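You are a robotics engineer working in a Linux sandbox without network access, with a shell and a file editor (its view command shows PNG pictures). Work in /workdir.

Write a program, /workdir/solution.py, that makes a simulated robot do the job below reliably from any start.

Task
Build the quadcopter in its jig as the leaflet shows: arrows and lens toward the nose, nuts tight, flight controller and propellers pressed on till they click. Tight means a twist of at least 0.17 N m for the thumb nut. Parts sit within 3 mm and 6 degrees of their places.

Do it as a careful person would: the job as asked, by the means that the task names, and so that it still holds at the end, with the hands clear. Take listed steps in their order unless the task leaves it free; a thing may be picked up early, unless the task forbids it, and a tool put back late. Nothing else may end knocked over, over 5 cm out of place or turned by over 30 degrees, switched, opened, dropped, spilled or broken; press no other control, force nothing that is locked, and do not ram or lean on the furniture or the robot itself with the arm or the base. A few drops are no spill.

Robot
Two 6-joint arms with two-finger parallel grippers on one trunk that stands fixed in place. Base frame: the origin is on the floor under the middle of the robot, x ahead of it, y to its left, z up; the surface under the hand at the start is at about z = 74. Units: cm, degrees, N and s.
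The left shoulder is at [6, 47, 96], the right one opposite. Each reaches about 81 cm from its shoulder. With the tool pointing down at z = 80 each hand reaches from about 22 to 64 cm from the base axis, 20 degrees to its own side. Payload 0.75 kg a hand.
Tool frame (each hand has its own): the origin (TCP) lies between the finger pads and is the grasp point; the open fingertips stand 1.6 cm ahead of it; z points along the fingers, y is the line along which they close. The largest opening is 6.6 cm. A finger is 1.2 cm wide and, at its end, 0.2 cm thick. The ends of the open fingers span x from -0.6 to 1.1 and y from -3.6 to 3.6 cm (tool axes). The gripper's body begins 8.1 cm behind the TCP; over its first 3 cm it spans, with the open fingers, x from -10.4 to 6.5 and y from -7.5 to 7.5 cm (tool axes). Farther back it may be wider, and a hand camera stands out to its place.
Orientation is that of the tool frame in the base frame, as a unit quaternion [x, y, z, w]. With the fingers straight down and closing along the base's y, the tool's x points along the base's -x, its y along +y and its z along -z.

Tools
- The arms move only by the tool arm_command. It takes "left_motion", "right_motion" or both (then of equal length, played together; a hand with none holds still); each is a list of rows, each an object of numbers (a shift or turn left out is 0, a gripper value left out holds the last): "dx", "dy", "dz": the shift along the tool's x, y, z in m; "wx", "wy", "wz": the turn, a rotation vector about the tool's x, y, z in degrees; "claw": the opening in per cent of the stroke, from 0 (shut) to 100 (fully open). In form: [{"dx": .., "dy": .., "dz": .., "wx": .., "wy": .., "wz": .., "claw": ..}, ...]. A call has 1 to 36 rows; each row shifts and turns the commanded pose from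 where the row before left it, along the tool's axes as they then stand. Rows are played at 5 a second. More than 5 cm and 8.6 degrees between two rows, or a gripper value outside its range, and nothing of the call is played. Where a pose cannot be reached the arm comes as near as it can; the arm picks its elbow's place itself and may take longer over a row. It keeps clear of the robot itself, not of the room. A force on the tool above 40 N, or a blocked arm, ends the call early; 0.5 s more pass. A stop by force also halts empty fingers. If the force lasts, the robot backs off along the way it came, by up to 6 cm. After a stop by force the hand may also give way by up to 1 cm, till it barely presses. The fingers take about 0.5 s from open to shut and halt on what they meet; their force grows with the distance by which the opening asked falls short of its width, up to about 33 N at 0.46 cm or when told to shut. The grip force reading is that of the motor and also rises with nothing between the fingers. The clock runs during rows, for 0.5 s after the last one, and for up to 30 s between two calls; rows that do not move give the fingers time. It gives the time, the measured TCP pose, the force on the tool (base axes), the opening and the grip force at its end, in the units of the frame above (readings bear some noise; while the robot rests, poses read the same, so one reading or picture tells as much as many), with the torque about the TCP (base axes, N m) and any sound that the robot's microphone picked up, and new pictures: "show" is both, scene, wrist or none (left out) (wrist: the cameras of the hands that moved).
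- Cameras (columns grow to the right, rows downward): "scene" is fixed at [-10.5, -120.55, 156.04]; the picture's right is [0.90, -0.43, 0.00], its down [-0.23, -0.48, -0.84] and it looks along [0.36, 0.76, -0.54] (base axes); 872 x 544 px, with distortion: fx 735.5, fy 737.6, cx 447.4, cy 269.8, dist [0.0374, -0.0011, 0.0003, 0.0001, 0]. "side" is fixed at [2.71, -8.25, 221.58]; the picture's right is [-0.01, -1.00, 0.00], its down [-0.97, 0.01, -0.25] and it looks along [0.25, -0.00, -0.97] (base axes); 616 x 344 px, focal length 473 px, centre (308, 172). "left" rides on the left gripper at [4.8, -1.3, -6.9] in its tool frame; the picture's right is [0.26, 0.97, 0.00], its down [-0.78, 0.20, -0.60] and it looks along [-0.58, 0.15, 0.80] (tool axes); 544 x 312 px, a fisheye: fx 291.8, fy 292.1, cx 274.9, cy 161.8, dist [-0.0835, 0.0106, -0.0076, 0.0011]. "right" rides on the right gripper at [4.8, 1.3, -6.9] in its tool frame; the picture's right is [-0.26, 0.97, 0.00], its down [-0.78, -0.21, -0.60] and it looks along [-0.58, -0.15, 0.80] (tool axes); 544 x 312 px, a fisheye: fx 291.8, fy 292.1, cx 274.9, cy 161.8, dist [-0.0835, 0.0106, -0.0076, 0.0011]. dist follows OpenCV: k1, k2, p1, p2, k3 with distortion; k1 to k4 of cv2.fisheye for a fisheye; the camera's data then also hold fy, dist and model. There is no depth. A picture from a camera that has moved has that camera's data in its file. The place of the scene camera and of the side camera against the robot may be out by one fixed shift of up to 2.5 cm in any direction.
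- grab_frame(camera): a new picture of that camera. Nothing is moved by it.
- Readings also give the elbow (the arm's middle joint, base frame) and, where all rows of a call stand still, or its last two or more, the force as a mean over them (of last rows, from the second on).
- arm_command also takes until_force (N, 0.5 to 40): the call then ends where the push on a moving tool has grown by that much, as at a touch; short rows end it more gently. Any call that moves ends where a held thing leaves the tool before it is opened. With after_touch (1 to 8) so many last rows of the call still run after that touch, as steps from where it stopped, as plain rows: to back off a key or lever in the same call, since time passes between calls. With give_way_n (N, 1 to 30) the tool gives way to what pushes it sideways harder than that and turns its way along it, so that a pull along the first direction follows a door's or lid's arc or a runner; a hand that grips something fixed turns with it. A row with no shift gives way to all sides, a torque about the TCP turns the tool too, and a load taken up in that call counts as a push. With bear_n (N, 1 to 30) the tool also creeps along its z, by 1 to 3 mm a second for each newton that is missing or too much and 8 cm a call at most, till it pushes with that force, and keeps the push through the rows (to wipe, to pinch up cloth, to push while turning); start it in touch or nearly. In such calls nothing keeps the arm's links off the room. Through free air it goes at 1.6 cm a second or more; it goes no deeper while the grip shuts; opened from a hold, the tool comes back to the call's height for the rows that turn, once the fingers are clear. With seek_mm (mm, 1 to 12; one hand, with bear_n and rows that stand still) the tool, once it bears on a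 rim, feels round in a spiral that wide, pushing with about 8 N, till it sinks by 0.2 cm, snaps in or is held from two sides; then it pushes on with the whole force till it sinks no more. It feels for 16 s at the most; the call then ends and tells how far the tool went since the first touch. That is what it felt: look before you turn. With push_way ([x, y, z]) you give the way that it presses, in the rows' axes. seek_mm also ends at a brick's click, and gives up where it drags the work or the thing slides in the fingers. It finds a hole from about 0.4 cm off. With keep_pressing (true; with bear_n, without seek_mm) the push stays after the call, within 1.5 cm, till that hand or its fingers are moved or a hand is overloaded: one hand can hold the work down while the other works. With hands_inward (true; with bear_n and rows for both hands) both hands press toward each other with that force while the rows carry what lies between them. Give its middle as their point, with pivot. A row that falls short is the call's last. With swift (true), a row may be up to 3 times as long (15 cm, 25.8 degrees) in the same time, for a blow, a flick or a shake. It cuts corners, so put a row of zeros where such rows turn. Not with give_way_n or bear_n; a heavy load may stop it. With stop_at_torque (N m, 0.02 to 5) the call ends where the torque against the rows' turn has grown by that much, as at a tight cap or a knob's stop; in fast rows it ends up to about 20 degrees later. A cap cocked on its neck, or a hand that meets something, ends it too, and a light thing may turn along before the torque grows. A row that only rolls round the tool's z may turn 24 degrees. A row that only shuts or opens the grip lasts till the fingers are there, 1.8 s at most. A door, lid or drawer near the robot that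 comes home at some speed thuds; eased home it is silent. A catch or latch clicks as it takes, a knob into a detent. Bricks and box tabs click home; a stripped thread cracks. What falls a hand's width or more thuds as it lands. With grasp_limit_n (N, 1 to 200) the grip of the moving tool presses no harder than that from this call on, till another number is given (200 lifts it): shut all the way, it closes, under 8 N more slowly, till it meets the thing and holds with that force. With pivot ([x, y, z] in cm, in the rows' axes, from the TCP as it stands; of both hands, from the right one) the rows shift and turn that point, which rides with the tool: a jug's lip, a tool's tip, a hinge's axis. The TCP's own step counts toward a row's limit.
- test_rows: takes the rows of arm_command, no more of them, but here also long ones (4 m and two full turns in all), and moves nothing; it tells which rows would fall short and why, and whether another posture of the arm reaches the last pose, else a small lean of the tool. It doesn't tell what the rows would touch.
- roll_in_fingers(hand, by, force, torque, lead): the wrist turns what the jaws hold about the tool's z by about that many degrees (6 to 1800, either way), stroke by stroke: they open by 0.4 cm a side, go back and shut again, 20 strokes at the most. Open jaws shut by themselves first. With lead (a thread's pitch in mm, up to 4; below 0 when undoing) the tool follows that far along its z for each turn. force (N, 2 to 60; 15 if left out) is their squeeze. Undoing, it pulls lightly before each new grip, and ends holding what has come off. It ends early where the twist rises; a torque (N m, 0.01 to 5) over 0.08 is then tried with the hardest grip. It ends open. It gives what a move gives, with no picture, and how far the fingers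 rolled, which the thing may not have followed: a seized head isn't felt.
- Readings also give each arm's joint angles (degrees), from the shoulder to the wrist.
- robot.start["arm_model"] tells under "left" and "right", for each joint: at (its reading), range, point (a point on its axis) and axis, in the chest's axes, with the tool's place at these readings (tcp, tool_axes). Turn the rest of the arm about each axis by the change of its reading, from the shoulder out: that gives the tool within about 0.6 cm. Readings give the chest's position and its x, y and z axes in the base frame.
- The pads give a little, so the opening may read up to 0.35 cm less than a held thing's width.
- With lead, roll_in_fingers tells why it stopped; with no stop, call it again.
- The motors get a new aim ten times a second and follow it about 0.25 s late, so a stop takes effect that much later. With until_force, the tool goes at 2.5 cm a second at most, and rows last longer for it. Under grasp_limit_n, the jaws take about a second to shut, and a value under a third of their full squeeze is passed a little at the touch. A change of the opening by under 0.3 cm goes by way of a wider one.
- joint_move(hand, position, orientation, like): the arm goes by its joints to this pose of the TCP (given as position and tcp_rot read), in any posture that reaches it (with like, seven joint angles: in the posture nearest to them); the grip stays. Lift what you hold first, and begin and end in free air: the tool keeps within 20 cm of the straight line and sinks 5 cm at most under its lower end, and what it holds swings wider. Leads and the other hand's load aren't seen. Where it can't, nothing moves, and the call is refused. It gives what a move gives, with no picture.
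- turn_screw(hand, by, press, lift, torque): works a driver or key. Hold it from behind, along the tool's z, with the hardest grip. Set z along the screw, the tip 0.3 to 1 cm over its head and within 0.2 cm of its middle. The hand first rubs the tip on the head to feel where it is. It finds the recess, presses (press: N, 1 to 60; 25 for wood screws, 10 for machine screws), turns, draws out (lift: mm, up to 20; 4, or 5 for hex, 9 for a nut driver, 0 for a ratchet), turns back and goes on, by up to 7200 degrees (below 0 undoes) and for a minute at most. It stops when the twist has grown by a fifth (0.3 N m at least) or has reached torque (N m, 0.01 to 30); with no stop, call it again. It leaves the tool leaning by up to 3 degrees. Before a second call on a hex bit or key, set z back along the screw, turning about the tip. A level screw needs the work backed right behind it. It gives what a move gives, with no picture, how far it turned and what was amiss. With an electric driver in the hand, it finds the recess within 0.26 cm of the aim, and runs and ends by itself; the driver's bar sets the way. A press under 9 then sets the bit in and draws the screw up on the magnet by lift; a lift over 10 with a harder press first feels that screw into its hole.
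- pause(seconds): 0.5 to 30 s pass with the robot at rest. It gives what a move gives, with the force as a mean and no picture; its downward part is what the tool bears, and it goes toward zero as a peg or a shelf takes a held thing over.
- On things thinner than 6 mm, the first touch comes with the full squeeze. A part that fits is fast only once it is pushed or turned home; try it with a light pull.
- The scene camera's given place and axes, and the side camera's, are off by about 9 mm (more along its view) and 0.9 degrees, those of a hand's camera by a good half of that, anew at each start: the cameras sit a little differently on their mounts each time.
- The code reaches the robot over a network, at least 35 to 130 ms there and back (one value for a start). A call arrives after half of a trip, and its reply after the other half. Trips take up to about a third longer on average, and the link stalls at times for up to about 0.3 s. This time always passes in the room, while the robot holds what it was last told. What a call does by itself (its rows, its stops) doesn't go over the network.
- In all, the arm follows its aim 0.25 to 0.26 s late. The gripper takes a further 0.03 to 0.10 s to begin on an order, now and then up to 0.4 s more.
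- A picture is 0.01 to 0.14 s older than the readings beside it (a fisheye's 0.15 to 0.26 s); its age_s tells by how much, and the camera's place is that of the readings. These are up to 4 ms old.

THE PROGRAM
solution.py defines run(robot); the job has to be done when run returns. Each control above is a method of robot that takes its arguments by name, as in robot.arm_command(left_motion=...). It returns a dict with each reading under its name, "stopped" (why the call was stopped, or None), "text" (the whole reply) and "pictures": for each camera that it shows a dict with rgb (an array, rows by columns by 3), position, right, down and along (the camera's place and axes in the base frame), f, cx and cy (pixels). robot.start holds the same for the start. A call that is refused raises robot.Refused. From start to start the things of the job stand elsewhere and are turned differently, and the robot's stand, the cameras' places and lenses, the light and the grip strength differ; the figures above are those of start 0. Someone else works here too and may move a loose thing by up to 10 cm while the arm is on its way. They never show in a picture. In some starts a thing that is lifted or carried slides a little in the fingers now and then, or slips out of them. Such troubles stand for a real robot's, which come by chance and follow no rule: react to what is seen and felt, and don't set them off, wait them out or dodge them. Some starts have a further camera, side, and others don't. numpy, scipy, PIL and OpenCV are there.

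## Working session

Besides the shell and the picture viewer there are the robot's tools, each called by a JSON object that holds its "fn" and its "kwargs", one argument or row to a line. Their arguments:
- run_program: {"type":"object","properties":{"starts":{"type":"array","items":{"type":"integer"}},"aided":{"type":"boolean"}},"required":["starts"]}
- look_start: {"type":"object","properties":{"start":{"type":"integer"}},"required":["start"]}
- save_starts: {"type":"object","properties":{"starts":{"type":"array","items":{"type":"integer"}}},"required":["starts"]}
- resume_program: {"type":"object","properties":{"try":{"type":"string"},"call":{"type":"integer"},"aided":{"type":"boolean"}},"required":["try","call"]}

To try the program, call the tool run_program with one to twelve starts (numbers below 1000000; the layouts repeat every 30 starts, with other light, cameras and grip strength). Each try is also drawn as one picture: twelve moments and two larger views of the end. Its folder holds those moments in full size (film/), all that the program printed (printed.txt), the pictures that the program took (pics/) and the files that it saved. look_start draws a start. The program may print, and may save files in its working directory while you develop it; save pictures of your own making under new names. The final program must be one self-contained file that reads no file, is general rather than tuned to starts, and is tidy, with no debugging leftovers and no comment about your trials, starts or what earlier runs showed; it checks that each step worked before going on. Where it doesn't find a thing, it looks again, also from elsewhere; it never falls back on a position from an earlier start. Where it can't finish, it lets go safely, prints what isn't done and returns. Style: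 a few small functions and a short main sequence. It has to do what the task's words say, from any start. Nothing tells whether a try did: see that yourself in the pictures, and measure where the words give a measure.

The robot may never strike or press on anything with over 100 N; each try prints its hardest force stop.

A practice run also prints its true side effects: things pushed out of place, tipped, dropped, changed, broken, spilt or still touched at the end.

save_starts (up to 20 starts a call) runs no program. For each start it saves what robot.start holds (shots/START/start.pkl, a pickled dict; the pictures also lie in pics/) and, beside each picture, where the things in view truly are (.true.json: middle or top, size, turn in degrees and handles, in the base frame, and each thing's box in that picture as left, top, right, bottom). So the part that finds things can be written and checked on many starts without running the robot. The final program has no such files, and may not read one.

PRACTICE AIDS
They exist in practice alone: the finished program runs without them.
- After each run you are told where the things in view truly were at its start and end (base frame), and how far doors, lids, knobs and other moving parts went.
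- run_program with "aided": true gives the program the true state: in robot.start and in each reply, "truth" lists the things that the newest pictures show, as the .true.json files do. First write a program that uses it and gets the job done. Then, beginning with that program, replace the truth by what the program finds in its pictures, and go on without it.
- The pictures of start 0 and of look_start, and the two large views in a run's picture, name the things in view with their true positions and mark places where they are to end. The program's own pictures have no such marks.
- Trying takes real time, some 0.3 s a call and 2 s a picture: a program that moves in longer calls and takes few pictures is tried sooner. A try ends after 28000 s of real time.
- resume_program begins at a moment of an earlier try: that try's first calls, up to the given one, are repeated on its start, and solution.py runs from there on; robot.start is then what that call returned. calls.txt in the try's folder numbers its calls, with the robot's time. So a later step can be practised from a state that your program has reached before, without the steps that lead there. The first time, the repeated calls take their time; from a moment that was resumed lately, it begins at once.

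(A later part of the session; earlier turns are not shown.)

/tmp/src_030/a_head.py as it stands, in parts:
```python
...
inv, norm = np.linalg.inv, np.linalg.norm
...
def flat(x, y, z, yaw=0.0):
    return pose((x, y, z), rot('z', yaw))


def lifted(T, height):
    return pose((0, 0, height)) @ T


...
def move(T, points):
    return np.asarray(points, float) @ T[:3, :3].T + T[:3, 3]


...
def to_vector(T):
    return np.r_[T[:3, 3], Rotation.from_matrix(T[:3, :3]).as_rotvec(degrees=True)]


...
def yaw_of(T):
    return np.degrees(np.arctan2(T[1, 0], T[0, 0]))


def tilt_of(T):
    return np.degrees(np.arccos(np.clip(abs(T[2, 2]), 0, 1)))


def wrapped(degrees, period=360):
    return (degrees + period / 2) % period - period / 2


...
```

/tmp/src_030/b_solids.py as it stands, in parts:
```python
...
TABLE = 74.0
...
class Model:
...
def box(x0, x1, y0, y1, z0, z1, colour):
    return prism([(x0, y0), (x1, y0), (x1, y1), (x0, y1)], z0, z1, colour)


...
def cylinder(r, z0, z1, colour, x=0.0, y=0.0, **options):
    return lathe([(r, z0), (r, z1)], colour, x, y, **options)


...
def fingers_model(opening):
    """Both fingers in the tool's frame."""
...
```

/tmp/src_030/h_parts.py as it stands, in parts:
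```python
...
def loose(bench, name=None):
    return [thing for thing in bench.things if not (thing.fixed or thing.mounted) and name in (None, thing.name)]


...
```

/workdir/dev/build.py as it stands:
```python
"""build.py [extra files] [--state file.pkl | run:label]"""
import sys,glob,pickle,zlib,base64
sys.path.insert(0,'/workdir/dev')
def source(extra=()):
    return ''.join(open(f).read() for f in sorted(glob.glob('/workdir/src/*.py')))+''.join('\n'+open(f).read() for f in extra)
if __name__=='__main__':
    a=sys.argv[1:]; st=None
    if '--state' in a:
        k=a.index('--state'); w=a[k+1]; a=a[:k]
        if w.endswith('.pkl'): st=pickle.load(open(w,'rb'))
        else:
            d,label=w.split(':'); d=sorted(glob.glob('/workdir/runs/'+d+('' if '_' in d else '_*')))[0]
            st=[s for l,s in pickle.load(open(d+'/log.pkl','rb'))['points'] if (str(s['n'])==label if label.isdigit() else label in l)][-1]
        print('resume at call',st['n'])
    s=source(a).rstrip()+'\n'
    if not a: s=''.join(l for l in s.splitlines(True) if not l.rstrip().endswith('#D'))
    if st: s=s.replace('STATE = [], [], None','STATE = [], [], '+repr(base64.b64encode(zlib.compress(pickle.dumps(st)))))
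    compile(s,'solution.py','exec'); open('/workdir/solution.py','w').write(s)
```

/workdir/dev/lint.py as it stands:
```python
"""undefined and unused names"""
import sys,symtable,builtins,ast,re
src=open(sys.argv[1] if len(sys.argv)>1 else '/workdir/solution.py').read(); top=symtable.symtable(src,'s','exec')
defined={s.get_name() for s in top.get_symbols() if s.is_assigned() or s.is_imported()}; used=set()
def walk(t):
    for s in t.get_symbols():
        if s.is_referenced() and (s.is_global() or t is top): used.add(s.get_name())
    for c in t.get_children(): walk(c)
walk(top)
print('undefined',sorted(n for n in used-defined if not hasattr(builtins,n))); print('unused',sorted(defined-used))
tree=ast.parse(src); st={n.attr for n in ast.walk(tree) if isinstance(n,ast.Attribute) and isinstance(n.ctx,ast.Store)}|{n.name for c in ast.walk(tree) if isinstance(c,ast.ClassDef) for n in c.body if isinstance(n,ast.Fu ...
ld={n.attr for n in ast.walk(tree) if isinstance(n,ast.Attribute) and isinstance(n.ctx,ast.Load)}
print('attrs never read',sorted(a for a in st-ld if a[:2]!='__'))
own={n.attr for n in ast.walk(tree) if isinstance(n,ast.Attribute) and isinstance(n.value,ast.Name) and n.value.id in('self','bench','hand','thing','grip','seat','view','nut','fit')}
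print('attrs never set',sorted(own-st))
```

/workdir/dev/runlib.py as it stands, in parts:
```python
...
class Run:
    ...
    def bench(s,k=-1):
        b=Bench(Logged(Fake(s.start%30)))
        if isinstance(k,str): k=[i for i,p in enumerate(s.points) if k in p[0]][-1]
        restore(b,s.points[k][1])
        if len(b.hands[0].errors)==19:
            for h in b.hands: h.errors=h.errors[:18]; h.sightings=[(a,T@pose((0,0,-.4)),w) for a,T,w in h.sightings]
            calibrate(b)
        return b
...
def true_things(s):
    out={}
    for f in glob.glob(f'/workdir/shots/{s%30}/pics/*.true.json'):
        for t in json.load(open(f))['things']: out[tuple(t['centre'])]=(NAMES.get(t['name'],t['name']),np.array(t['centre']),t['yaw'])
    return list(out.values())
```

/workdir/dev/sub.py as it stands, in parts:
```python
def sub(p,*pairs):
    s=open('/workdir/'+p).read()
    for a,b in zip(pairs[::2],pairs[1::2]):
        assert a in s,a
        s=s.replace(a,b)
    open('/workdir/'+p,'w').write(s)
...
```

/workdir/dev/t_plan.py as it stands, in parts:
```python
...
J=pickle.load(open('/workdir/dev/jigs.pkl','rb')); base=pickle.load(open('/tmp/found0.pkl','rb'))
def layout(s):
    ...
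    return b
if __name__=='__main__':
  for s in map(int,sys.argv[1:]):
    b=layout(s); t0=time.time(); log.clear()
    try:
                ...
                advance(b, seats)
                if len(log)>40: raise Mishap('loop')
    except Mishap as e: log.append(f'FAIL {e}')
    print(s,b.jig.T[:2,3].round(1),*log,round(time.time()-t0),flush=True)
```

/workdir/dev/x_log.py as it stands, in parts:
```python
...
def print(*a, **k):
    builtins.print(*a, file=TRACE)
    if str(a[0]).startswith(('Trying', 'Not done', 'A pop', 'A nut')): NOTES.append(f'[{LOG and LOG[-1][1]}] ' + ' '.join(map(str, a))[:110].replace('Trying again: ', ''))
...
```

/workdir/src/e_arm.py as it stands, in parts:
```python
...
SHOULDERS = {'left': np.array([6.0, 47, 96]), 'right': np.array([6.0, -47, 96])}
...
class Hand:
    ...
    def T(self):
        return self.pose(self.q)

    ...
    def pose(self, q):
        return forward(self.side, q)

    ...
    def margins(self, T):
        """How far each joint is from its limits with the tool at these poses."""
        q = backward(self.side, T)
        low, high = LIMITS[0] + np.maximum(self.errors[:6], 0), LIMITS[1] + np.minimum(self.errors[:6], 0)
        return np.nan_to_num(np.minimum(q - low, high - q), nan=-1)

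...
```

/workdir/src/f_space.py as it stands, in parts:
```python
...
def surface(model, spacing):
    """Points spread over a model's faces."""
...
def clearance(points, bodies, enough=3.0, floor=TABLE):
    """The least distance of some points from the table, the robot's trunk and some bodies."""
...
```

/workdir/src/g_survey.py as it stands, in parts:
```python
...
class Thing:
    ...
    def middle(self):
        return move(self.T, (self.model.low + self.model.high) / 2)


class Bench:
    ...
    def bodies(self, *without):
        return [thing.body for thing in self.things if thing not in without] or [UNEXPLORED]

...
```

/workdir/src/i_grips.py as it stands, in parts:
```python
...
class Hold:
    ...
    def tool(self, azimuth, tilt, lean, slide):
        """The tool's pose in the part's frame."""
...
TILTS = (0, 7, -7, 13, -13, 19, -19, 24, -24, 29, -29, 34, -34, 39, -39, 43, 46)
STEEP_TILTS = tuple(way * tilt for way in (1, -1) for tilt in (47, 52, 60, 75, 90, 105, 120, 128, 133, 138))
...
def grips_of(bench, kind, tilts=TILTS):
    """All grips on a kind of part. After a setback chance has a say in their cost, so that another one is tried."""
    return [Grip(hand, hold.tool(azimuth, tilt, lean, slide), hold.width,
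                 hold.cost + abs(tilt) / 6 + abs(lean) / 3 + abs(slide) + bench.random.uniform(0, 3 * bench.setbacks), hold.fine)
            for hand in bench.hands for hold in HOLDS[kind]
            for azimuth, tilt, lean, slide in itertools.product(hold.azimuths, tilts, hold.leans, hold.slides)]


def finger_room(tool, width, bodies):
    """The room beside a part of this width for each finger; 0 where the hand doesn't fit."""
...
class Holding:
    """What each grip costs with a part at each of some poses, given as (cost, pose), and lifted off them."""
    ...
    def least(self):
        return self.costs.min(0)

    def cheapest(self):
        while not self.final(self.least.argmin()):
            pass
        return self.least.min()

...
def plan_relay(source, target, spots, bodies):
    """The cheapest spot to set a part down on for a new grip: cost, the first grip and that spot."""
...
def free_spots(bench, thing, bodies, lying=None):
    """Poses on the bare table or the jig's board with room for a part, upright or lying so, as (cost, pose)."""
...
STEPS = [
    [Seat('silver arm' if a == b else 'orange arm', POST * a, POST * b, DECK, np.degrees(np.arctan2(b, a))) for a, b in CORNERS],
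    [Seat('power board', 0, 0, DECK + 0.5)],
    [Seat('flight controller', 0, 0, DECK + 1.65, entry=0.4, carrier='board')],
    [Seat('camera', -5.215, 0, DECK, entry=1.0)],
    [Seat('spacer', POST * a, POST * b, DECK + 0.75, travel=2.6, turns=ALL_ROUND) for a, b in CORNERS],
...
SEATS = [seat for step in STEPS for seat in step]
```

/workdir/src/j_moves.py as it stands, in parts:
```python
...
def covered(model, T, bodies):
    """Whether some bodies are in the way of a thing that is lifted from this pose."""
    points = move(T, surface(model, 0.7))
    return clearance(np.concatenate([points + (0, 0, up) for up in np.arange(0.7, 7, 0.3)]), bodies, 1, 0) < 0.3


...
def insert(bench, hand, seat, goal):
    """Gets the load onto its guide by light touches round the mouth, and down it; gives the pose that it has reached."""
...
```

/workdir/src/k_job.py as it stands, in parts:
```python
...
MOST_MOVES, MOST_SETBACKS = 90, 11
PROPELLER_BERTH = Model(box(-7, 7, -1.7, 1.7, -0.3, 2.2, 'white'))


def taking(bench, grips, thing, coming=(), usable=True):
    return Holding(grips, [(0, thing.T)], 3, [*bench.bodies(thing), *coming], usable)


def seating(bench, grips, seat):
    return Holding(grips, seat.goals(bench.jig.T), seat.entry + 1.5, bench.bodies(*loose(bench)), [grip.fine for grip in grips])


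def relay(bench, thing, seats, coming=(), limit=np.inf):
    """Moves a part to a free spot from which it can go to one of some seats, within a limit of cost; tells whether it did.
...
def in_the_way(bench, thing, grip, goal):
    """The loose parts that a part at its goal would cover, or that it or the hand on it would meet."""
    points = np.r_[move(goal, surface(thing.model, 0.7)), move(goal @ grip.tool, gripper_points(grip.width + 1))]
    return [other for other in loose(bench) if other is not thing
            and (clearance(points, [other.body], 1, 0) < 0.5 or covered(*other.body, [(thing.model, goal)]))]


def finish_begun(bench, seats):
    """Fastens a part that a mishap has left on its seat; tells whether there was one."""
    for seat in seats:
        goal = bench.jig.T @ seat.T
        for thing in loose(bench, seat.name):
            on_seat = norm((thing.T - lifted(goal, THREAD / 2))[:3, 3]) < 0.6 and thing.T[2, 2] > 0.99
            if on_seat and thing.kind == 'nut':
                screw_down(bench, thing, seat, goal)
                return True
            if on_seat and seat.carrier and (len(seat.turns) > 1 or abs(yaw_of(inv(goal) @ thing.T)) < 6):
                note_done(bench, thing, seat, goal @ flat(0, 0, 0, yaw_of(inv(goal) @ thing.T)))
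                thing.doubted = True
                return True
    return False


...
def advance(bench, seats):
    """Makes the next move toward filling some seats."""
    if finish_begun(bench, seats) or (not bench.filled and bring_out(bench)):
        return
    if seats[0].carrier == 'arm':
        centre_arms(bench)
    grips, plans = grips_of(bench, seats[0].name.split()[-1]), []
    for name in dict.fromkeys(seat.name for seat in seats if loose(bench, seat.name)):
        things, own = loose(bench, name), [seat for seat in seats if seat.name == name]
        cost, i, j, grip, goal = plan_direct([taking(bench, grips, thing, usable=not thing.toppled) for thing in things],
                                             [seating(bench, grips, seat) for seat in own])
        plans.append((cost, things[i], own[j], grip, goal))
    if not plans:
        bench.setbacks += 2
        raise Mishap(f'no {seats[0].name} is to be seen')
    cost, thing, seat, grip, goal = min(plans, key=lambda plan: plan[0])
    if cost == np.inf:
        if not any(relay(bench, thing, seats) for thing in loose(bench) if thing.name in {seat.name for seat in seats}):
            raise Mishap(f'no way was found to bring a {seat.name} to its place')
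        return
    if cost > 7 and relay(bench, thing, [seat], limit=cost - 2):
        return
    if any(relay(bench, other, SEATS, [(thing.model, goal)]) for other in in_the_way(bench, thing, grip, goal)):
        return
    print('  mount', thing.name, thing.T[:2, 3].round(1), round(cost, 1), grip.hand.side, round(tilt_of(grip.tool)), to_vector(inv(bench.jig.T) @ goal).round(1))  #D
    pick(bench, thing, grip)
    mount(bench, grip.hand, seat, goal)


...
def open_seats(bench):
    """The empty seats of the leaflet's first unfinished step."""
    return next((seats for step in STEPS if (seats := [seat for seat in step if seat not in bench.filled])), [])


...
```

```bash
cd /workdir; cat > /tmp/bd.py <<'E'
import sys; sys.path.insert(0,'/workdir/dev')
from t_plan import *
import builtins
b=layout(1)
while len(b.filled)<4: advance(b,open_seats(b))
t=loose(b,'power board')[0]; builtins.print(to_vector(t.T).round(1),[(o.name,o.middle.round(1).tolist(),round(yaw_of(o.T))) for o in b.things if norm(o.middle-t.middle)<14])
grips=grips_of(b,'board'); H=taking(b,grips,t); goal=t.T
pts=np.r_[surface(Model(*fingers_model(3.6).solids),.1)]
for k in np.argsort(H.least)[:20]:
    if H.least[k]<np.inf:
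        g=grips[k]; builtins.print(g.hand.side,round(H.least[k],1),round(tilt_of(g.tool)),g.tool[:3,3].round(1),finger_room(goal@g.tool,3.7,H.bodies),round(clearance(move(goal@g.tool,pts),H.bodies,1),2), g.hand.margins(goal@g.tool).round(0))
builtins.print(b.hands[1].errors[:6], len(free_spots(b,t,b.bodies(t))))
for g in grips:
    m=g.hand.margins(goal@g.tool)
    if m.min()>-8 and m[2]!=-1: builtins.print(g.hand.side,round(tilt_of(g.tool)),g.tool[:3,3].round(1),m.round(0),g.hand.margins(lifted(goal@g.tool,3)).round(0))
E
python3 /tmp/bd.py; grep -h "power board" runs/0*_start{31,91}/trace.txt | grep "relay\|mount"
```

```text
[ 41.  -42.4  74.    0.    0.  -69. ] [('power board', [41.3, -43.2, 74.8], -69)]
right 0.0 0 [0.3 0.  2. ] 1.0 0.38 [102.  44.  40. 129.  25.  94.]
right 0.0 0 [-0.3  0.   2. ] 1.0 0.38 [101.  44.  40. 129.  25.  65.]
right 0.4 0 [-1.2  0.   2. ] 1.0 0.38 [100.  44.  39. 129.  25.  67.]
right 0.4 0 [ 0.6 -0.   2. ] 1.0 0.38 [103.  44.  40. 129.  25.  64.]
right 0.4 0 [-0.6  0.   2. ] 1.0 0.38 [101.  44.  40. 129.  25.  92.]
right 0.4 0 [1.2 0.  2. ] 1.0 0.38 [104.  44.  41. 129.  25.  95.]
right 0.6 7 [-0.1  0.   2.1] 1.0 0.45 [105.  43.  41. 119.  28.  53.]
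right 0.6 7 [-0.4  0.   2. ] 1.0 0.39 [ 97.  44.  39. 117.  24.  80.]
right 0.6 7 [0.1 0.  2.1] 1.0 0.45 [ 98.  44.  39. 117.  24.  79.]
right 0.6 7 [0.4 0.  2. ] 1.0 0.39 [106.  43.  42. 119.  28. 107.]
right 1.0 7 [ 0.8 -0.   2.1] 1.0 0.45 [107.  43.  42. 119.  29.  51.]
right 1.0 7 [-1.   0.   2.1] 1.0 0.45 [104.  44.  41. 119.  28.  54.]
right 1.0 7 [-1.3  0.   2. ] 1.0 0.39 [ 96.  45.  38. 116.  24.  82.]
right 1.0 7 [ 0.5 -0.   2. ] 1.0 0.39 [ 99.  44.  39. 117.  24.  78.]
right 1.0 7 [1.  0.  2.1] 1.0 0.45 [100.  44.  39. 117.  24.  81.]
right 1.0 7 [-0.8  0.   2.1] 1.0 0.45 [ 97.  45.  39. 117.  24.  78.]
right 1.0 7 [1.3 0.  2. ] 1.0 0.39 [108.  43.  42. 119.  29. 108.]
right 1.0 7 [-0.5  0.   2. ] 1.0 0.39 [105.  43.  41. 119.  28. 105.]
right 1.1 13 [-0.   0.   2.2] 1.0 0.46 [ 94.  44.  38. 106.  24.  67.]
right 1.1 13 [0.6 0.  2. ] 1.0 0.39 [109.  41.  43. 112.  32. 115.]
[-0.644  0.407  0.255  0.882  0.034  1.64 ] 1282
right 0 [0.3 0.  2. ] [102.  44.  40. 129.  25.  94.] [102.  49.  40. 129.  30.  94.]
right 0 [1.2 0.  2. ] [104.  44.  41. 129.  25.  95.] [104.  48.  41. 129.  30.  95.]
right 0 [-0.6  0.   2. ] [101.  44.  40. 129.  25.  92.] [101.  49.  40. 129.  30.  92.]
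right 7 [0.1 0.  2.1] [ 98.  44.  39. 117.  24.  79.] [ 98.  49.  39. 118.  29.  81.]
right 7 [1.  0.  2.1] [100.  44.  39. 117.  24.  81.] [100.  49.  40. 118.  29.  83.]
right 7 [-0.8  0.   2.1] [ 97.  45.  39. 117.  24.  78.] [ 97.  49.  39. 118.  29.  80.]
right 7 [0.4 0.  2. ] [106.  43.  42. 119.  28. 107.] [106.  48.  42. 120.  33. 105.]
right 7 [1.3 0.  2. ] [108.  43.  42. 119.  29. 108.] [108.  47.  43. 120.  33. 106.]
right 7 [-0.5  0.   2. ] [105.  43.  41. 119.  28. 105.] [105.  48.  41. 120.  33. 104.]
right 13 [-0.   0.   2.2] [ 94.  44.  38. 106.  24.  67.] [ 94.  49.  38. 108.  29.  70.]
right 13 [0.9 0.  2.2] [ 96.  44.  38. 106.  24.  68.] [ 96.  49.  39. 108.  29.  71.]
right 13 [-0.9  0.   2.2] [ 93.  44.  38. 106.  24.  65.] [ 93.  49.  38. 108.  29.  68.]
right 13 [0.6 0.  2. ] [109.  41.  43. 112.  32. 115.] [109.  46.  44. 113.  37. 113.]
right 13 [1.5 0.  2. ] [109.  41.  44. 112.  33. 116.] [109.  46.  44. 114.  37. 114.]
right 13 [-0.3  0.   2. ] [108.  42.  43. 111.  31. 114.] [108.  46.  43. 113.  36. 112.]
right 19 [-0.1  0.   2.2] [91. 44. 38. 96. 26. 55.] [91. 48. 38. 99. 30. 59.]
right 19 [0.8 0.  2.2] [92. 43. 38. 95. 26. 56.] [92. 48. 38. 99. 30. 60.]
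right 19 [-1.   0.   2.2] [89. 44. 38. 96. 27. 54.] [89. 49. 38. 99. 31. 58.]
right 19 [0.7 0.  2. ] [107.  40.  45. 106.  37. 122.] [107.  44.  46. 107.  41. 120.]
right 19 [1.6 0.  2. ] [106.  39.  46. 106.  37. 123.] [106.  44.  46. 108.  42. 121.]
right 19 [-0.2  0.   2. ] [108.  40.  45. 105.  36. 122.] [108.  45.  45. 107.  40. 119.]
right 24 [-0.3  0.   2.2] [88. 43. 38. 89. 29. 46.] [88. 48. 38. 92. 33. 51.]
right 24 [0.6 0.  2.2] [90. 43. 38. 88. 28. 47.] [90. 48. 38. 92. 32. 52.]
right 24 [-1.2  0.   2.2] [87. 43. 38. 89. 29. 45.] [87. 48. 38. 93. 33. 50.]
right 24 [0.8 0.  1.9] [105.  38.  47. 102.  41. 127.] [105.  42.  47. 104.  45. 125.]
right 24 [1.7 0.  1.9] [103.  37.  48. 103.  42. 128.] [103.  42.  48. 104.  45. 125.]
right 24 [-0.1  0.   1.9] [106.  38.  46. 101.  40. 127.] [106.  43.  46. 103.  44. 124.]
right 29 [-0.4  0.   2.2] [85. 41. 38. 83. 32. 38.] [85. 46. 38. 86. 35. 43.]
right 29 [0.5 0.  2.2] [87. 41. 38. 82. 31. 39.] [87. 46. 38. 86. 35. 44.]
right 29 [-1.3  0.   2.2] [84. 41. 38. 84. 33. 38.] [84. 46. 38. 87. 36. 43.]
right 29 [0.9 0.  1.9] [102.  36.  49.  99.  45. 131.] [102.  40.  49. 100.  49. 129.]
right 29 [1.8 0.  1.9] [101.  35.  50.  99.  46. 132.] [101.  39.  50. 101.  50. 129.]
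right 29 [-0.   0.   1.9] [104.  36.  48.  98.  44. 131.] [104.  41.  48.  99.  48. 128.]
right 34 [-0.5  0.   2.2] [83. 39. 38. 78. 36. 32.] [83. 45. 38. 81. 39. 37.]
right 34 [0.4 0.  2.2] [84. 39. 38. 77. 35. 33.] [84. 45. 38. 81. 38. 38.]
right 34 [-1.4  0.   2.2] [81. 39. 39. 79. 36. 32.] [81. 44. 38. 82. 39. 36.]
right 34 [0.9 0.  1.8] [100.  33.  51.  96.  49. 134.] [100.  38.  51.  97.  53. 132.]
right 34 [1.8 0.  1.8] [ 99.  33.  53.  97.  50. 135.] [ 99.  37.  52.  98.  54. 132.]
right 34 [0.  0.  1.8] [101.  34.  50.  95.  49. 134.] [101.  38.  50.  97.  52. 132.]
right 39 [-0.6  0.   2.2] [80. 37. 39. 74. 40. 27.] [80. 43. 39. 77. 42. 32.]
right 39 [0.3 0.  2.2] [82. 37. 39. 73. 39. 27.] [82. 43. 38. 76. 42. 32.]
right 39 [-1.5  0.   2.2] [79. 37. 39. 75. 40. 27.] [79. 42. 39. 78. 43. 31.]
right 39 [1.  0.  1.7] [ 99.  31.  54.  94.  54. 137.] [ 99.  35.  53.  95.  53. 135.]
right 39 [1.9 0.  1.7] [ 98.  30.  55.  95.  55. 137.] [ 98.  34.  54.  96.  52. 135.]
right 39 [0.1 0.  1.7] [100.  31.  52.  93.  53. 137.] [100.  36.  52.  94.  54. 134.]
right 43 [-0.7  0.   2.2] [78. 36. 40. 72. 43. 23.] [78. 41. 39. 75. 45. 28.]
right 43 [0.2 0.  2.2] [80. 36. 39. 71. 42. 23.] [80. 41. 39. 73. 45. 28.]
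right 43 [-1.6  0.   2.2] [77. 35. 40. 73. 44. 23.] [77. 41. 39. 76. 46. 27.]
right 46 [-0.7  0.   2.2] [77. 34. 40. 70. 45. 21.] [77. 39. 40. 73. 48. 25.]
right 46 [0.2 0.  2.2] [78. 34. 40. 69. 45. 21.] [78. 39. 39. 72. 47. 25.]
right 46 [-1.6  0.   2.2] [76. 34. 41. 72. 46. 21.] [76. 39. 40. 74. 49. 25.]
right 0 [-0.3  0.   2. ] [101.  44.  40. 129.  25.  65.] [101.  49.  40. 129.  30.  65.]
right 0 [-1.2  0.   2. ] [100.  44.  39. 129.  25.  67.] [100.  49.  40. 129.  30.  67.]
right 0 [ 0.6 -0.   2. ] [103.  44.  40. 129.  25.  64.] [103.  49.  41. 129.  30.  64.]
right 7 [-0.1  0.   2.1] [105.  43.  41. 119.  28.  53.] [105.  48.  42. 120.  33.  54.]
right 7 [-1.   0.   2.1] [104.  44.  41. 119.  28.  54.] [104.  48.  41. 120.  33.  55.]
right 7 [ 0.8 -0.   2.1] [107.  43.  42. 119.  29.  51.] [107.  48.  42. 120.  33.  53.]
right 7 [-0.4  0.   2. ] [ 97.  44.  39. 117.  24.  80.] [ 97.  49.  39. 118.  29.  78.]
right 7 [-1.3  0.   2. ] [ 96.  45.  38. 116.  24.  82.] [ 96.  49.  39. 118.  29.  80.]
right 7 [ 0.5 -0.   2. ] [ 99.  44.  39. 117.  24.  78.] [ 99.  49.  39. 118.  28.  77.]
right 13 [ 0.  -0.   2.2] [109.  42.  43. 112.  32.  44.] [109.  47.  43. 113.  37.  46.]
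right 13 [-0.9  0.   2.2] [107.  42.  42. 111.  31.  45.] [107.  47.  43. 113.  36.  47.]
right 13 [ 0.9 -0.   2.2] [109.  42.  44. 112.  33.  43.] [109.  46.  44. 113.  37.  45.]
right 13 [-0.6  0.   2. ] [ 94.  44.  38. 106.  24.  93.] [ 94.  49.  38. 108.  29.  90.]
right 13 [-1.5  0.   2. ] [ 92.  44.  38. 106.  24.  94.] [ 92.  49.  38. 108.  29.  91.]
right 13 [ 0.3 -0.   2. ] [ 95.  44.  38. 105.  24.  91.] [ 95.  49.  38. 108.  29.  88.]
right 19 [ 0.1 -0.   2.2] [108.  40.  45. 106.  37.  37.] [108.  45.  45. 107.  41.  39.]
right 19 [-0.8  0.   2.2] [109.  41.  44. 105.  36.  37.] [109.  45.  44. 107.  40.  40.]
right 19 [ 1.  -0.   2.2] [106.  40.  46. 106.  37.  36.] [106.  44.  46. 108.  42.  38.]
right 19 [-0.7  0.   2. ] [ 90.  43.  38.  96.  26. 105.] [ 90.  48.  38.  99.  30. 100.]
right 19 [-1.6  0.   2. ] [ 89.  43.  38.  96.  26. 106.] [ 89.  48.  38.  99.  31. 102.]
right 19 [ 0.2 -0.   2. ] [ 92.  43.  38.  95.  26. 104.] [92. 48. 38. 99. 30. 99.]
right 24 [ 0.3 -0.   2.2] [105.  38.  47. 102.  41.  32.] [105.  43.  47. 103.  45.  34.]
right 24 [-0.6  0.   2.2] [106.  39.  46. 101.  40.  32.] [106.  43.  46. 103.  44.  35.]
right 24 [ 1.2 -0.   2.2] [104.  38.  48. 102.  41.  31.] [104.  42.  48. 104.  45.  34.]
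right 24 [-0.8  0.   1.9] [ 87.  42.  38.  89.  29. 113.] [ 87.  47.  38.  92.  33. 109.]
right 24 [-1.7  0.   1.9] [ 86.  42.  38.  89.  29. 114.] [ 86.  47.  38.  93.  33. 110.]
right 24 [ 0.1 -0.   1.9] [ 89.  42.  38.  88.  28. 113.] [ 89.  47.  38.  92.  32. 108.]
right 29 [ 0.4 -0.   2.2] [103.  36.  49.  99.  45.  28.] [103.  41.  49. 100.  49.  30.]
right 29 [-0.5  0.   2.2] [104.  37.  48.  98.  44.  28.] [104.  41.  48.  99.  48.  31.]
right 29 [ 1.3 -0.   2.2] [102.  36.  50.  99.  46.  27.] [102.  40.  50. 101.  50.  30.]
right 29 [-0.9  0.   1.9] [ 84.  40.  38.  83.  32. 121.] [ 84.  46.  38.  86.  35. 116.]
right 29 [-1.8  0.   1.9] [ 83.  40.  38.  83.  32. 122.] [ 83.  45.  38.  87.  36. 117.]
right 29 [ 0.  -0.   1.9] [ 86.  40.  38.  82.  31. 120.] [ 86.  46.  38.  86.  35. 115.]
right 34 [ 0.5 -0.   2.2] [101.  34.  51.  96.  49.  24.] [101.  39.  50.  97.  53.  27.]
right 34 [-0.4  0.   2.2] [102.  35.  50.  95.  49.  25.] [102.  39.  49.  96.  52.  27.]
right 34 [ 1.4 -0.   2.2] [100.  34.  52.  97.  50.  24.] [100.  38.  52.  98.  54.  27.]
right 34 [-0.9  0.   1.8] [ 82.  39.  39.  78.  35. 127.] [ 82.  44.  38.  81.  39. 122.]
right 34 [-1.8  0.   1.8] [ 80.  38.  39.  79.  36. 128.] [ 80.  44.  38.  82.  39. 123.]
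right 34 [-0.   0.   1.8] [ 83.  39.  38.  77.  35. 127.] [ 83.  44.  38.  80.  38. 122.]
right 39 [ 0.6 -0.   2.2] [99. 32. 53. 94. 54. 22.] [99. 36. 52. 95. 53. 24.]
right 39 [-0.3  0.   2.2] [100.  32.  52.  93.  53.  22.] [100.  37.  51.  94.  54.  24.]
right 39 [ 1.5 -0.   2.2] [98. 31. 54. 94. 55. 22.] [98. 36. 54. 95. 52. 24.]
right 39 [-1.   0.   1.7] [ 79.  36.  39.  74.  39. 132.] [ 79.  42.  39.  77.  42. 128.]
right 39 [-1.9  0.   1.7] [ 78.  36.  40.  75.  40. 133.] [ 78.  41.  39.  78.  43. 128.]
right 39 [-0.1  0.   1.7] [ 81.  37.  39.  73.  39. 132.] [ 81.  42.  38.  76.  41. 127.]
right 43 [ 0.7 -0.   2.2] [98. 29. 55. 92. 52. 20.] [98. 34. 54. 93. 49. 22.]
right 43 [-0.2  0.   2.2] [99. 30. 54. 91. 53. 20.] [99. 35. 53. 92. 50. 22.]
right 43 [ 1.6 -0.   2.2] [97. 29. 56. 93. 51. 20.] [97. 33. 55. 94. 48. 22.]
right 46 [ 0.7 -0.   2.2] [97. 28. 56. 91. 50. 19.] [97. 32. 55. 92. 47. 21.]
right 46 [-0.2  0.   2.2] [98. 28. 55. 90. 51. 19.] [98. 33. 54. 91. 48. 21.]
right 46 [ 1.6 -0.   2.2] [96. 27. 58. 92. 49. 19.] [96. 32. 57. 92. 46. 21.]
right 0 [0.  1.6 2. ] [101.  42.  44. 129.  27. 156.] [101.  47.  44. 129.  32. 156.]
right 0 [-0.  -0.9  2. ] [102.  45.  38. 129.  24. 155.] [102.  50.  38. 129.  29. 155.]
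right 7 [0.  1.5 2.1] [102.  45.  38. 126.  17. 151.] [102.  50.  38. 127.  22. 152.]
right 7 [-0.  -1.1  2.1] [103.  48.  32. 126.  14. 150.] [103.  53.  32. 126.  20. 150.]
right 7 [0.  1.8 2. ] [100.  39.  50. 127.  37. 158.] [100.  43.  50. 127.  41. 158.]
right 7 [-0.  -0.8  2. ] [101.  42.  44. 127.  33. 157.] [101.  46.  44. 127.  38. 157.]
right 13 [0.  1.3 2.2] [103.  47.  33. 120.   8. 144.] [103.  52.  33. 122.  14. 146.]
right 13 [-0.  -1.2  2.2] [104.  49.  28. 117.   6. 140.] [104.  55.  28. 120.  11. 144.]
right 13 [0.  1.9 2. ] [100.  36.  55. 126.  45. 159.] [100.  40.  55. 126.  49. 159.]
right 13 [-0.  -0.6  2. ] [100.  39.  49. 126.  41. 159.] [100.  43.  49. 126.  46. 158.]
right 19 [0.  1.2 2.2] [104.  48.  28. 100.   0. 124.] [104.  54.  29. 111.   6. 135.]
right 19 [-0.  -1.3  2.2] [106.  50.  23.  88.  -2. 110.] [106.  56.  23. 106.   4. 128.]
right 19 [0. 2. 2.] [ 99.  32.  61. 125.  53. 160.] [ 99.  36.  61. 125.  53. 160.]
right 19 [-0.  -0.5  2. ] [100.  35.  54. 125.  49. 160.] [100.  40.  54. 125.  54. 159.]
right 24 [0.  1.1 2.2] [105.  48.  25.  48.  -3.  71.] [105.  54.  25.  86.  -0. 109.]
right 24 [-0.  -1.5  2.2] [107.  50.  20.  26.  -2.  48.] [107.  57.  20.  73.  -1.  95.]
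right 24 [0.  2.1 1.9] [ 99.  29.  64. 125.  51. 160.] [ 99.  33.  64. 125.  47. 160.]
right 24 [-0.  -0.4  1.9] [ 99.  32.  59. 124.  54. 160.] [ 99.  36.  59. 124.  50. 160.]
right 29 [0.  1.  2.2] [106.  48.  22.  -0.   1.  22.] [106.  54.  21.  33.  -1.  56.]
right 29 [-0.  -1.6  2.2] [108.  50.  17.  -7.   4.  13.] [108.  57.  16.  21.  -0.  42.]
right 29 [0.  2.2 1.9] [ 98.  26.  59. 124.  44. 161.] [ 98.  30.  59. 124.  41. 160.]
right 29 [-0.  -0.3  1.9] [ 99.  29.  63. 124.  48. 161.] [ 99.  33.  63. 124.  44. 160.]
right 34 [0.  2.3 1.8] [ 98.  22.  54. 124.  38. 161.] [ 98.  26.  55. 124.  34. 161.]
right 34 [-0.  -0.3  1.8] [ 99.  26.  62. 123.  42. 161.] [ 99.  30.  62. 123.  38. 161.]
right 39 [0.  2.4 1.7] [ 98.  19.  49. 123.  31. 161.] [ 98.  22.  50. 123.  28. 161.]
right 39 [-0.  -0.2  1.7] [ 98.  22.  57. 123.  36. 161.] [ 98.  26.  58. 123.  32. 161.]
right 0 [-0.  -1.6  2. ] [102.  46.  36. 129.  23.   4.] [102.  51.  37. 129.  28.   4.]
right 0 [0.  0.9 2. ] [101.  43.  42. 129.  26.   3.] [101.  48.  42. 129.  31.   3.]
right 7 [-0.  -1.5  2.1] [101.  43.  42. 127.  33.   1.] [101.  47.  42. 127.  38.   2.]
right 7 [0.  1.1 2.1] [101.  40.  48. 127.  36.   1.] [101.  44.  48. 127.  40.   1.]
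right 7 [-0.  -1.8  2. ] [104.  48.  31. 125.  13.   9.] [104.  54.  31. 126.  19.   8.]
right 7 [0.  0.8 2. ] [102.  46.  36. 126.  16.   7.] [102.  51.  36. 127.  21.   7.]
right 13 [-0.  -1.3  2.2] [101.  40.  47. 126.  41.  -0.] [101.  44.  47. 126.  45.   0.]
right 13 [0.  1.2 2.2] [100.  37.  53. 126.  44.  -1.] [100.  41.  54. 126.  48.  -0.]
right 13 [-0.  -1.9  2. ] [105.  50.  26. 115.   5.  20.] [105.  55.  26. 120.  11.  16.]
right 13 [0.  0.6 2. ] [103.  47.  31. 119.   7.  16.] [103.  52.  32. 121.  13.  13.]
right 19 [-0.  -1.2  2.2] [100.  37.  53. 125.  49.  -1.] [100.  41.  53. 125.  53.  -1.]
right 19 [0.  1.3 2.2] [ 99.  33.  59. 125.  52.  -1.] [ 99.  37.  59. 125.  54.  -1.]
right 19 [-0. -2.  2.] [106.  50.  22.  81.  -3.  56.] [106.  57.  22. 103.   3.  33.]
right 19 [0.  0.5 2. ] [105.  48.  27.  96.  -1.  39.] [105.  54.  27. 109.   4.  26.]
right 24 [-0.  -1.1  2.2] [100.  34.  57. 124.  55.  -2.] [100.  38.  57. 124.  51.  -1.]
right 24 [0.  1.5 2.2] [ 99.  30.  64. 125.  51.  -2.] [ 99.  34.  64. 125.  47.  -2.]
right 24 [-0.  -2.1  1.9] [107.  50.  18.  17.  -2. 120.] [107.  57.  18.  65.  -2.  72.]
right 24 [0.  0.4 1.9] [105.  48.  24.  37.  -3.  99.] [105.  54.  23.  80.  -1.  56.]
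right 29 [-0.  -1.   2.2] [ 99.  30.  61. 124.  48.  -2.] [ 99.  34.  61. 124.  45.  -2.]
right 29 [0.  1.6 2.2] [ 99.  27.  61. 124.  45.  -2.] [ 99.  31.  61. 124.  41.  -2.]
right 29 [0.  0.3 1.9] [107.  48.  20.  -5.   2. 142.] [107.  54.  20.  25.  -1. 112.]
right 34 [-0.  -0.9  2.2] [ 99.  27.  64. 123.  42.  -3.] [ 99.  31.  64. 123.  39.  -2.]
right 34 [0.  1.7 2.2] [ 98.  24.  56. 124.  38.  -3.] [ 98.  27.  57. 124.  35.  -2.]
right 39 [-0.  -0.8  2.2] [ 98.  24.  59. 123.  36.  -3.] [ 98.  28.  60. 123.  33.  -2.]
right 39 [0.  1.8 2.2] [ 98.  20.  51. 123.  32.  -3.] [ 98.  24.  52. 123.  29.  -2.]
right 43 [-0.  -0.7  2.2] [ 98.  21.  56. 122.  31.  -3.] [ 98.  25.  56. 122.  28.  -3.]
right 43 [0.  1.9 2.2] [ 98.  17.  47. 123.  27.  -3.] [ 98.  21.  48. 123.  24.  -2.]
right 46 [-0.  -0.6  2.2] [ 98.  19.  53. 122.  28.  -3.] [ 98.  23.  54. 122.  25.  -3.]
right 46 [0.  1.9 2.2] [ 98.  15.  44. 122.  23.  -3.] [ 98.  19.  45. 122.  20.  -2.]
Stopped, as stopped in row 1 (left hand): the force on the tool passed its limit at 40 N (the readings are from after the stop); the commanded pose is now the measured one. Not mounted: orange arm, orange arm, silver arm, power board, flight controller, camera, spacer, spacer, spacer, spacer, top plate, nut, nut, nut, nut, white propeller, orange propeller, orange propeller, white propeller
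  relay power board [ 41.1 -42.3] 5.6 right 25 [34. 12. 74.  0.  0. 90.]
  mount power board [34.1 12.3] 0.0 left 0 [ 0.   0.   2.6  0.   0.  -0. ]
```

```bash
cd /workdir; cat > /tmp/bd.py <<'E'
import sys; sys.path.insert(0,'/workdir/dev')
from t_plan import *
import builtins
b=layout(1)
while len(b.filled)<4: advance(b,open_seats(b))
t=loose(b,'power board')[0]
builtins.print([(o.name[:3]+o.kind[:3],*o.middle[:2].round().astype(int).tolist()) for o in loose(b) if o.middle[0]<45 and abs(o.middle[1])<22])
grips=grips_of(b,'board'); S=taking(b,grips,t); H=seating(b,grips,STEPS[1][0]); bodies=b.bodies(t); spots=free_spots(b,t,bodies)
for h in b.hands:
    own=np.array([g.hand is h for g in grips]); M=Holding(grips,spots,4,bodies,own); ok=M.costs.min(1)<np.inf
    builtins.print(h.side,(S.least[own]<np.inf).sum(),(H.least[own]<np.inf).sum(),ok.sum()); h.ok=ok
both=b.hands[0].ok&b.hands[1].ok; builtins.print(Counter(tuple(spots[i][1][:2,3].round().astype(int).tolist()) for i in np.flatnonzero(both)))
builtins.print(plan_relay(S,H,spots,bodies)[0])
E
python3 /tmp/bd.py
```

```text
[('spaspa', 43, -20), ('spaspa', 44, -5), ('toppla', 35, 9), ('orapro', 32, -4), ('flicon', 39, -12), ('nutnut', 38, -6), ('nutnut', 44, -12)]
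left 0 101 911
right 131 0 478
Counter({(32, -16): 24, (32, -18): 20, (32, -20): 16, (34, -18): 16, (34, -20): 12, (36, -18): 10, (34, -16): 9, (30, -18): 3, (30, -16): 3, (36, -20): 3})
inf
```

```bash
cd /workdir; sed -n '/def explain/,/def search/p;/def bare/,/^$/p;/^def plan_of/,/^$/p' src/d_map.py | head -70; python3 - <<'E'
import sys; sys.path.insert(0,'/workdir/dev')
from runlib import *
import builtins
P={}
for s in range(30):
    for n,p,y in true_things(s):
        P.setdefault(n,[]).append(p)
for n,p in P.items():
    p=np.array(p); d=np.minimum(*(norm(p[:,:2]-x[:2],axis=1) for x in SHOULDERS.values()))
    builtins.print(n,len(p),p[:,:2].min(0),p[:,:2].max(0),d.min().round(),d.max().round())
E
```

```text
def plan_of(model, T):
    """The height of a model's top above the table, and its solid, in each cell."""
    height, which = from_above(model, T, cell_centres().reshape(-1, 2))
    return np.maximum(height - TABLE, 0).reshape(CELLS), which.reshape(CELLS)

    def explain(self, model, T):
        """Counts what a known thing shows of itself as bare ground."""
        height, which = plan_of(model, T)
        own = classes_of(np.array([solid.colour[:3] for solid in model.solids]))[which[which >= 0]]
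        shares = self.shares[:, which >= 0]
        bare = np.maximum(shares[..., BARE], 0.8 * (shares * own).max(-1))
        self.shares[:, which >= 0] = shares * (1 - 0.7 * own ** 0.5)
        self.shares[:, which >= 0, BARE] = bare
        self.ground = np.maximum(self.ground, height)

    def bare(self):
    def bare(self):
        """The cells where there is nothing but the table and known things."""
        """The cells where there is nothing but the table and known things."""
        cells = (self.shares[0, ..., BARE] > 0.5) | (self.ground > 0)
        cells = (self.shares[0, ..., BARE] > 0.5) | (self.ground > 0)
        return cv2.morphologyEx(cells.astype(np.uint8), cv2.MORPH_CLOSE, np.ones((13, 13))) > 0
        return cv2.morphologyEx(cells.astype(np.uint8), cv2.MORPH_CLOSE, np.ones((13, 13))) > 0


    def search(self, model, rest, yaws, allowed, count, step=1):
orange arm 60 [27.2  0.1] [64.7 56.1] 23.0 70.0
silver arm 60 [26.8  0.9] [72.5 51. ] 25.0 71.0
power board 30 [ 24.9 -43.2] [45.4  6.4] 25.0 52.0
camera 30 [ 28.8 -47.7] [69.3  9. ] 30.0 72.0
spacer 120 [ 26.2 -54.5] [72.9 21.9] 21.0 73.0
top plate 30 [ 28.4 -60.9] [65.8  9.3] 24.0 62.0
orange propeller 60 [ 30.5 -49.2] [76.1 48.2] 37.0 72.0
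white propeller 60 [ 33.5 -55.2] [73.7 50.9] 32.0 72.0
flight controller 30 [ 26.8 -56.4] [72.5 13.4] 27.0 72.0
```

```bash
cd /workdir; python3 - <<'E'
import sys; sys.path.insert(0,'/workdir/dev')
from sub import *
sub('src/k_job.py','''def finish_begun(''','''def make_room(bench, thing, seats):
    """Moves a loose part that keeps another from being taken or handed over; tells whether there was one."""
    grips, bodies = grips_of(bench, thing.kind, TILTS + STEEP_TILTS * int(thing.toppled)), bench.bodies(*loose(bench))
    source, spots = Holding(grips, [(0, thing.T)], 3, bodies), free_spots(bench, thing, bodies)
    for seat in (seat for seat in seats if seat.name == thing.name):
        _, grip, spot = plan_relay(source, seating(bench, grips, seat), spots, bodies)
        places = (thing.T, spot) if grip else ()
        others = [other for T in places for other in in_the_way(bench, thing, grip, T)]
        if any(relay(bench, other, SEATS, [(HAND_BERTH, pose(T[:3, 3])) for T in places]) for other in others):
            return True
    return False


def finish_begun(''',
'''        if not any(relay(bench, thing, seats) for thing in loose(bench) if thing.name in {seat.name for seat in seats}):
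''','''        wanted = [thing for thing in loose(bench) if thing.name in {seat.name for seat in seats}]
        if not any(way(bench, thing, seats) for way in (relay, make_room) for thing in wanted):
''',
"PROPELLER_BERTH = Model(box(-7, 7, -1.7, 1.7, -0.3, 2.2, 'white'))\n",
"PROPELLER_BERTH, HAND_BERTH = Model(box(-7, 7, -1.7, 1.7, -0.3, 2.2, 'white')), Model(cylinder(7, 0, 2, 'white'))\n")
sub('dev/t_plan.py',"if __name__=='__main__':","""def shuffled(s):
    b=layout(s%30); rng=np.random.default_rng(s); pool={}
    for k in range(30):
        for n,p,y in true_things(k): pool.setdefault(n.split()[-1],[]).append(p[:2]-(0,J[k][1]))
    pool['nut']=pool['spacer']; todo=[t.name for t in loose(b) if t.kind not in('arm','nut')]+['nut']*4
    b.things=[t for t in b.things if t.fixed or t.kind=='arm']
    for n in sorted(todo,key=lambda n:'prop' not in n):
        while 1:
            P=pool[n.split()[-1]]; p=P[rng.integers(len(P))]+(0,b.jig.T[1,3])+rng.uniform(-2,2,2); t=Thing(n,flat(*p,TABLE,rng.uniform(0,360)))
            pts=move(t.T,surface(t.model,.5)); pts[:,2]=np.clip(pts[:,2],74.3,74.45)
            if min(norm(p-x[:2]) for x in SHOULDERS.values())<(71 if t.kind!='board' else 60) and pts[:,0].min()>24.5 and abs(p[1])<61 and not covered(t.model,t.T,b.bodies()) and clearance(pts,b.bodies(),3,0)>1.2 and all(norm(o.middle-t.middle)>4.5 for o in loose(b)): break
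        b.things.append(t)
    return b
if __name__=='__main__':""","b=layout(s); t0","b=layout(s) if s<30 else shuffled(s); t0","print(s,b.jig.T[:2,3].round(1),*log,round(time.time()-t0),flush=True)","print(s,b.jig.T[:2,3].round(1),*[l for l in log if l[0] not in 'nc'],round(time.time()-t0)); sys.stdout.flush()","len(log)>40","len(log)>60")
E
python3 dev/build.py dev/x_log.py dev/x_job.py; python3 dev/lint.py; export OMP_NUM_THREADS=1 OPENBLAS_NUM_THREADS=1; (timeout 560 python3 dev/t_plan.py 1 $(seq 30 2 70) > /tmp/p1.txt 2>&1 &); timeout 560 python3 dev/t_plan.py $(seq 31 2 70) > /tmp/p2.txt 2>&1; sleep 3; cat /tmp/p1.txt /tmp/p2.txt | cut -c1-280
```

```text
undefined []
unused ['run']
attrs never read ['plain']
attrs never set []
1 [50.5 12.2] R:whipro(14,29) R:orapro(14,24) R:silarm(5,13) R:oraarm(3,7) R:toppla(2,0) R:powboa(3,7) R:flicon(2,0) R:camcam(1,0) R:spaspa(2,0) R:spaspa(2,0) 38
30 [46.1 -7.8] R:nutnut(8,39) R:oraarm(1,7) R:silarm(2,7) R:whipro(6,0) R:orapro(5,19) 27
32 [50.5 12.8] R:oraarm(2,0) R:powboa(4,0) R:flicon(2,0) R:camcam(1,0) R:spaspa(1,0) R:toppla(1,0) R:nutnut(2,0) R:nutnut(2,0) M:orapro(9,46) R:whipro(4,7) 34
34 [46.1  7.2] R:silarm(1,0) R:powboa(4,0) R:flicon(1,0) R:camcam(2,7) 23
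36 [46.1  2. ] R:oraarm(4,7) R:silarm(7,7) R:silarm(7,7) 21
38 [46.1  7.2] R:orapro(7,0) R:powboa(5,7) R:flicon(2,7) R:camcam(2,7) R:orapro(8,13) R:whipro(6,24) 46
40 [ 46.1 -12.8] R:orapro(8,34) R:silarm(2,7) R:oraarm(5,26) R:silarm(2,7) M:orapro(10,46) 21
42 [46.1  2. ] R:silarm(7,7) R:silarm(5,7) R:orapro(13,16) R:whipro(9,9) 21
44 [46.1 -8.2] R:silarm(2,7) R:silarm(2,0) R:orapro(4,19) R:whipro(18,34) 18
46 [46.1  2. ] R:silarm(7,0) R:silarm(7,7) R:flicon(8,29) 18
48 [46.1 -3. ] R:silarm(4,0) R:oraarm(8,7) R:silarm(4,0) R:whipro(15,23) 18
50 [46.1  0.2] R:orapro(5,7) R:oraarm(5,7) R:silarm(5,7) R:silarm(5,0) R:camcam(10,39) R:whipro(4,0) 22
52 [50.5  1.8] R:silarm(9,7) R:oraarm(7,7) R:silarm(5,7) M:powboa(9,29) R:flicon(5,0) R:orapro(12,34) 21
54 [46.1 -3. ] R:silarm(4,0) R:oraarm(8,7) R:silarm(4,7) R:flicon(9,34) R:orapro(5,13) R:whipro(35,44) 25
56 [46.1 11.8] R:powboa(2,0) R:flicon(8,39) R:camcam(7,9) R:spaspa(4,19) R:spaspa(3,13) R:nutnut(1,0) R:orapro(7,0) 26
58 [46.1  7.2] R:powboa(4,0) FAIL no way was found to bring a flight controller to its place 3
60 [46.1 -7.8] R:orapro(4,7) R:oraarm(4,7) R:silarm(5,7) R:orapro(1,0) R:whipro(14,16) 30
62 [50.5 12.8] R:whipro(2,0) R:oraarm(2,0) R:spaspa(2,0) R:spaspa(2,0) R:toppla(2,0) R:nutnut(1,0) R:nutnut(2,0) R:nutnut(3,0) R:orapro(15,13) R:orapro(21,23) M:orapro(9,46) 47
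31 [50.5 12.2] R:silarm(5,13) R:oraarm(3,7) R:flicon(1,0) R:camcam(1,0) R:spaspa(2,0) R:spaspa(2,0) R:toppla(3,0) R:whipro(2,0) 34
33 [46.1  2. ] R:silarm(3,0) R:flicon(8,29) R:camcam(2,7) R:whipro(5,0) 21
35 [46.1  7.2] R:oraarm(3,7) R:powboa(4,0) R:flicon(1,0) R:camcam(5,19) R:orapro(6,0) R:whipro(12,17) 27
37 [46.1  6.8] R:powboa(4,0) R:flicon(8,39) 17
39 [50.5  7. ] R:oraarm(4,0) R:silarm(12,7) M:silarm(11,46) R:silarm(6,7) R:powboa(2,0) R:flicon(5,19) R:camcam(1,0) R:spaspa(1,0) R:spaspa(3,0) R:orapro(14,9) R:whipro(7,24) 34
41 [46.1 -3. ] R:silarm(4,0) R:silarm(4,7) R:camcam(13,29) R:orapro(15,39) R:whipro(12,11) 21
43 [50.5 -8.4] R:oraarm(5,0) R:silarm(4,7) R:silarm(4,7) R:orapro(9,9) R:whipro(8,0) 21
45 [46.1 14.8] R:flicon(1,0) R:camcam(1,0) R:spaspa(1,0) R:spaspa(1,0) R:toppla(1,0) R:orapro(10,0) 39
47 [46.1  6.8] R:oraarm(3,0) R:powboa(5,7) R:flicon(1,0) R:camcam(1,0) 27
49 [46.1  2. ] R:oraarm(4,7) R:silarm(7,0) R:camcam(4,13) R:orapro(22,33) 18
51 [46.1  7. ] R:orapro(15,39) R:powboa(5,7) R:whipro(8,9) 23
53 [46.1  2.8] R:silarm(8,0) R:oraarm(4,7) R:silarm(5,0) R:powboa(5,0) R:orapro(14,39) 23
55 [46.1 -2.6] R:orapro(6,13) R:whipro(5,0) R:silarm(5,7) R:silarm(3,7) 33
57 [50.5 -3. ] R:silarm(5,0) R:oraarm(10,7) R:silarm(11,34) R:orapro(15,23) 16
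59 [46.1 -2.8] R:oraarm(8,0) R:silarm(4,7) R:silarm(4,0) R:whipro(14,39) 19
61 [50.5 12.2] R:silarm(5,13) R:oraarm(3,7) R:flicon(1,0) R:camcam(17,40) R:spaspa(6,19) R:spaspa(2,0) R:toppla(1,0) R:nutnut(4,19) R:orapro(18,30) 27
63 [46.1  2. ] R:silarm(3,0) FAIL no way was found to bring a flight controller to its place 5
65 [46.1  7.2] R:orapro(21,39) R:oraarm(3,7) R:powboa(4,0) R:flicon(1,0) R:camcam(1,0) 21
67 [46.1  6.8] R:powboa(6,13) R:flicon(3,13) 16
69 [50.5  7. ] R:oraarm(4,0) R:silarm(12,7) M:silarm(11,43) R:silarm(6,7) R:powboa(3,0) R:flicon(2,0) R:camcam(1,0) R:spaspa(3,0) R:whipro(3,0) 29
```

```bash
cd /workdir; cat > /tmp/bd.py <<'E'
import sys; sys.path.insert(0,'/workdir/dev')
from t_plan import *
import builtins
for s in (58,63):
    b=shuffled(s); t=loose(b,'flight controller')[0]; S=taking(b,grips_of(b,'controller'),t)
    builtins.print(to_vector(t.T).round(1),[(norm(t.T[:2,3]-x[:2]).round(1),np.degrees(np.arctan2(*(t.T[:2,3]-x[:2])[::-1])).round()) for x in SHOULDERS.values()],S.cheapest())
# how the real layouts turn the far parts
for s in range(30):
    for n,p,y in true_things(s):
        x=min(SHOULDERS.values(),key=lambda x:norm(p[:2]-x[:2])); d=norm(p[:2]-x[:2])
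        if d>62 and n in('flight controller','camera','power board'): builtins.print(s,n[:6],round(d),round(wrapped(y-np.degrees(np.arctan2(*(p[:2]-x[:2])[::-1])),90 if n[0]=='f' else 180)),end='; ')
E
python3 /tmp/bd.py
```

```text
[  72.8  -24.2   74.    -0.    -0.  -108. ] [(np.float64(97.6), np.float64(-47.0)), (np.float64(70.6), np.float64(19.0))] inf
[  63.2    5.    74.    -0.    -0.  -172.4] [(np.float64(71.0), np.float64(-36.0)), (np.float64(77.4), np.float64(42.0))] inf
2 flight 72 -19; 5 camera 72 -47; 10 camera 64 -52; 13 flight 69 6; 15 flight 67 -3; 17 flight 68 27; 23 camera 64 78; 25 flight 64 -43; 29 flight 72 9; 
```

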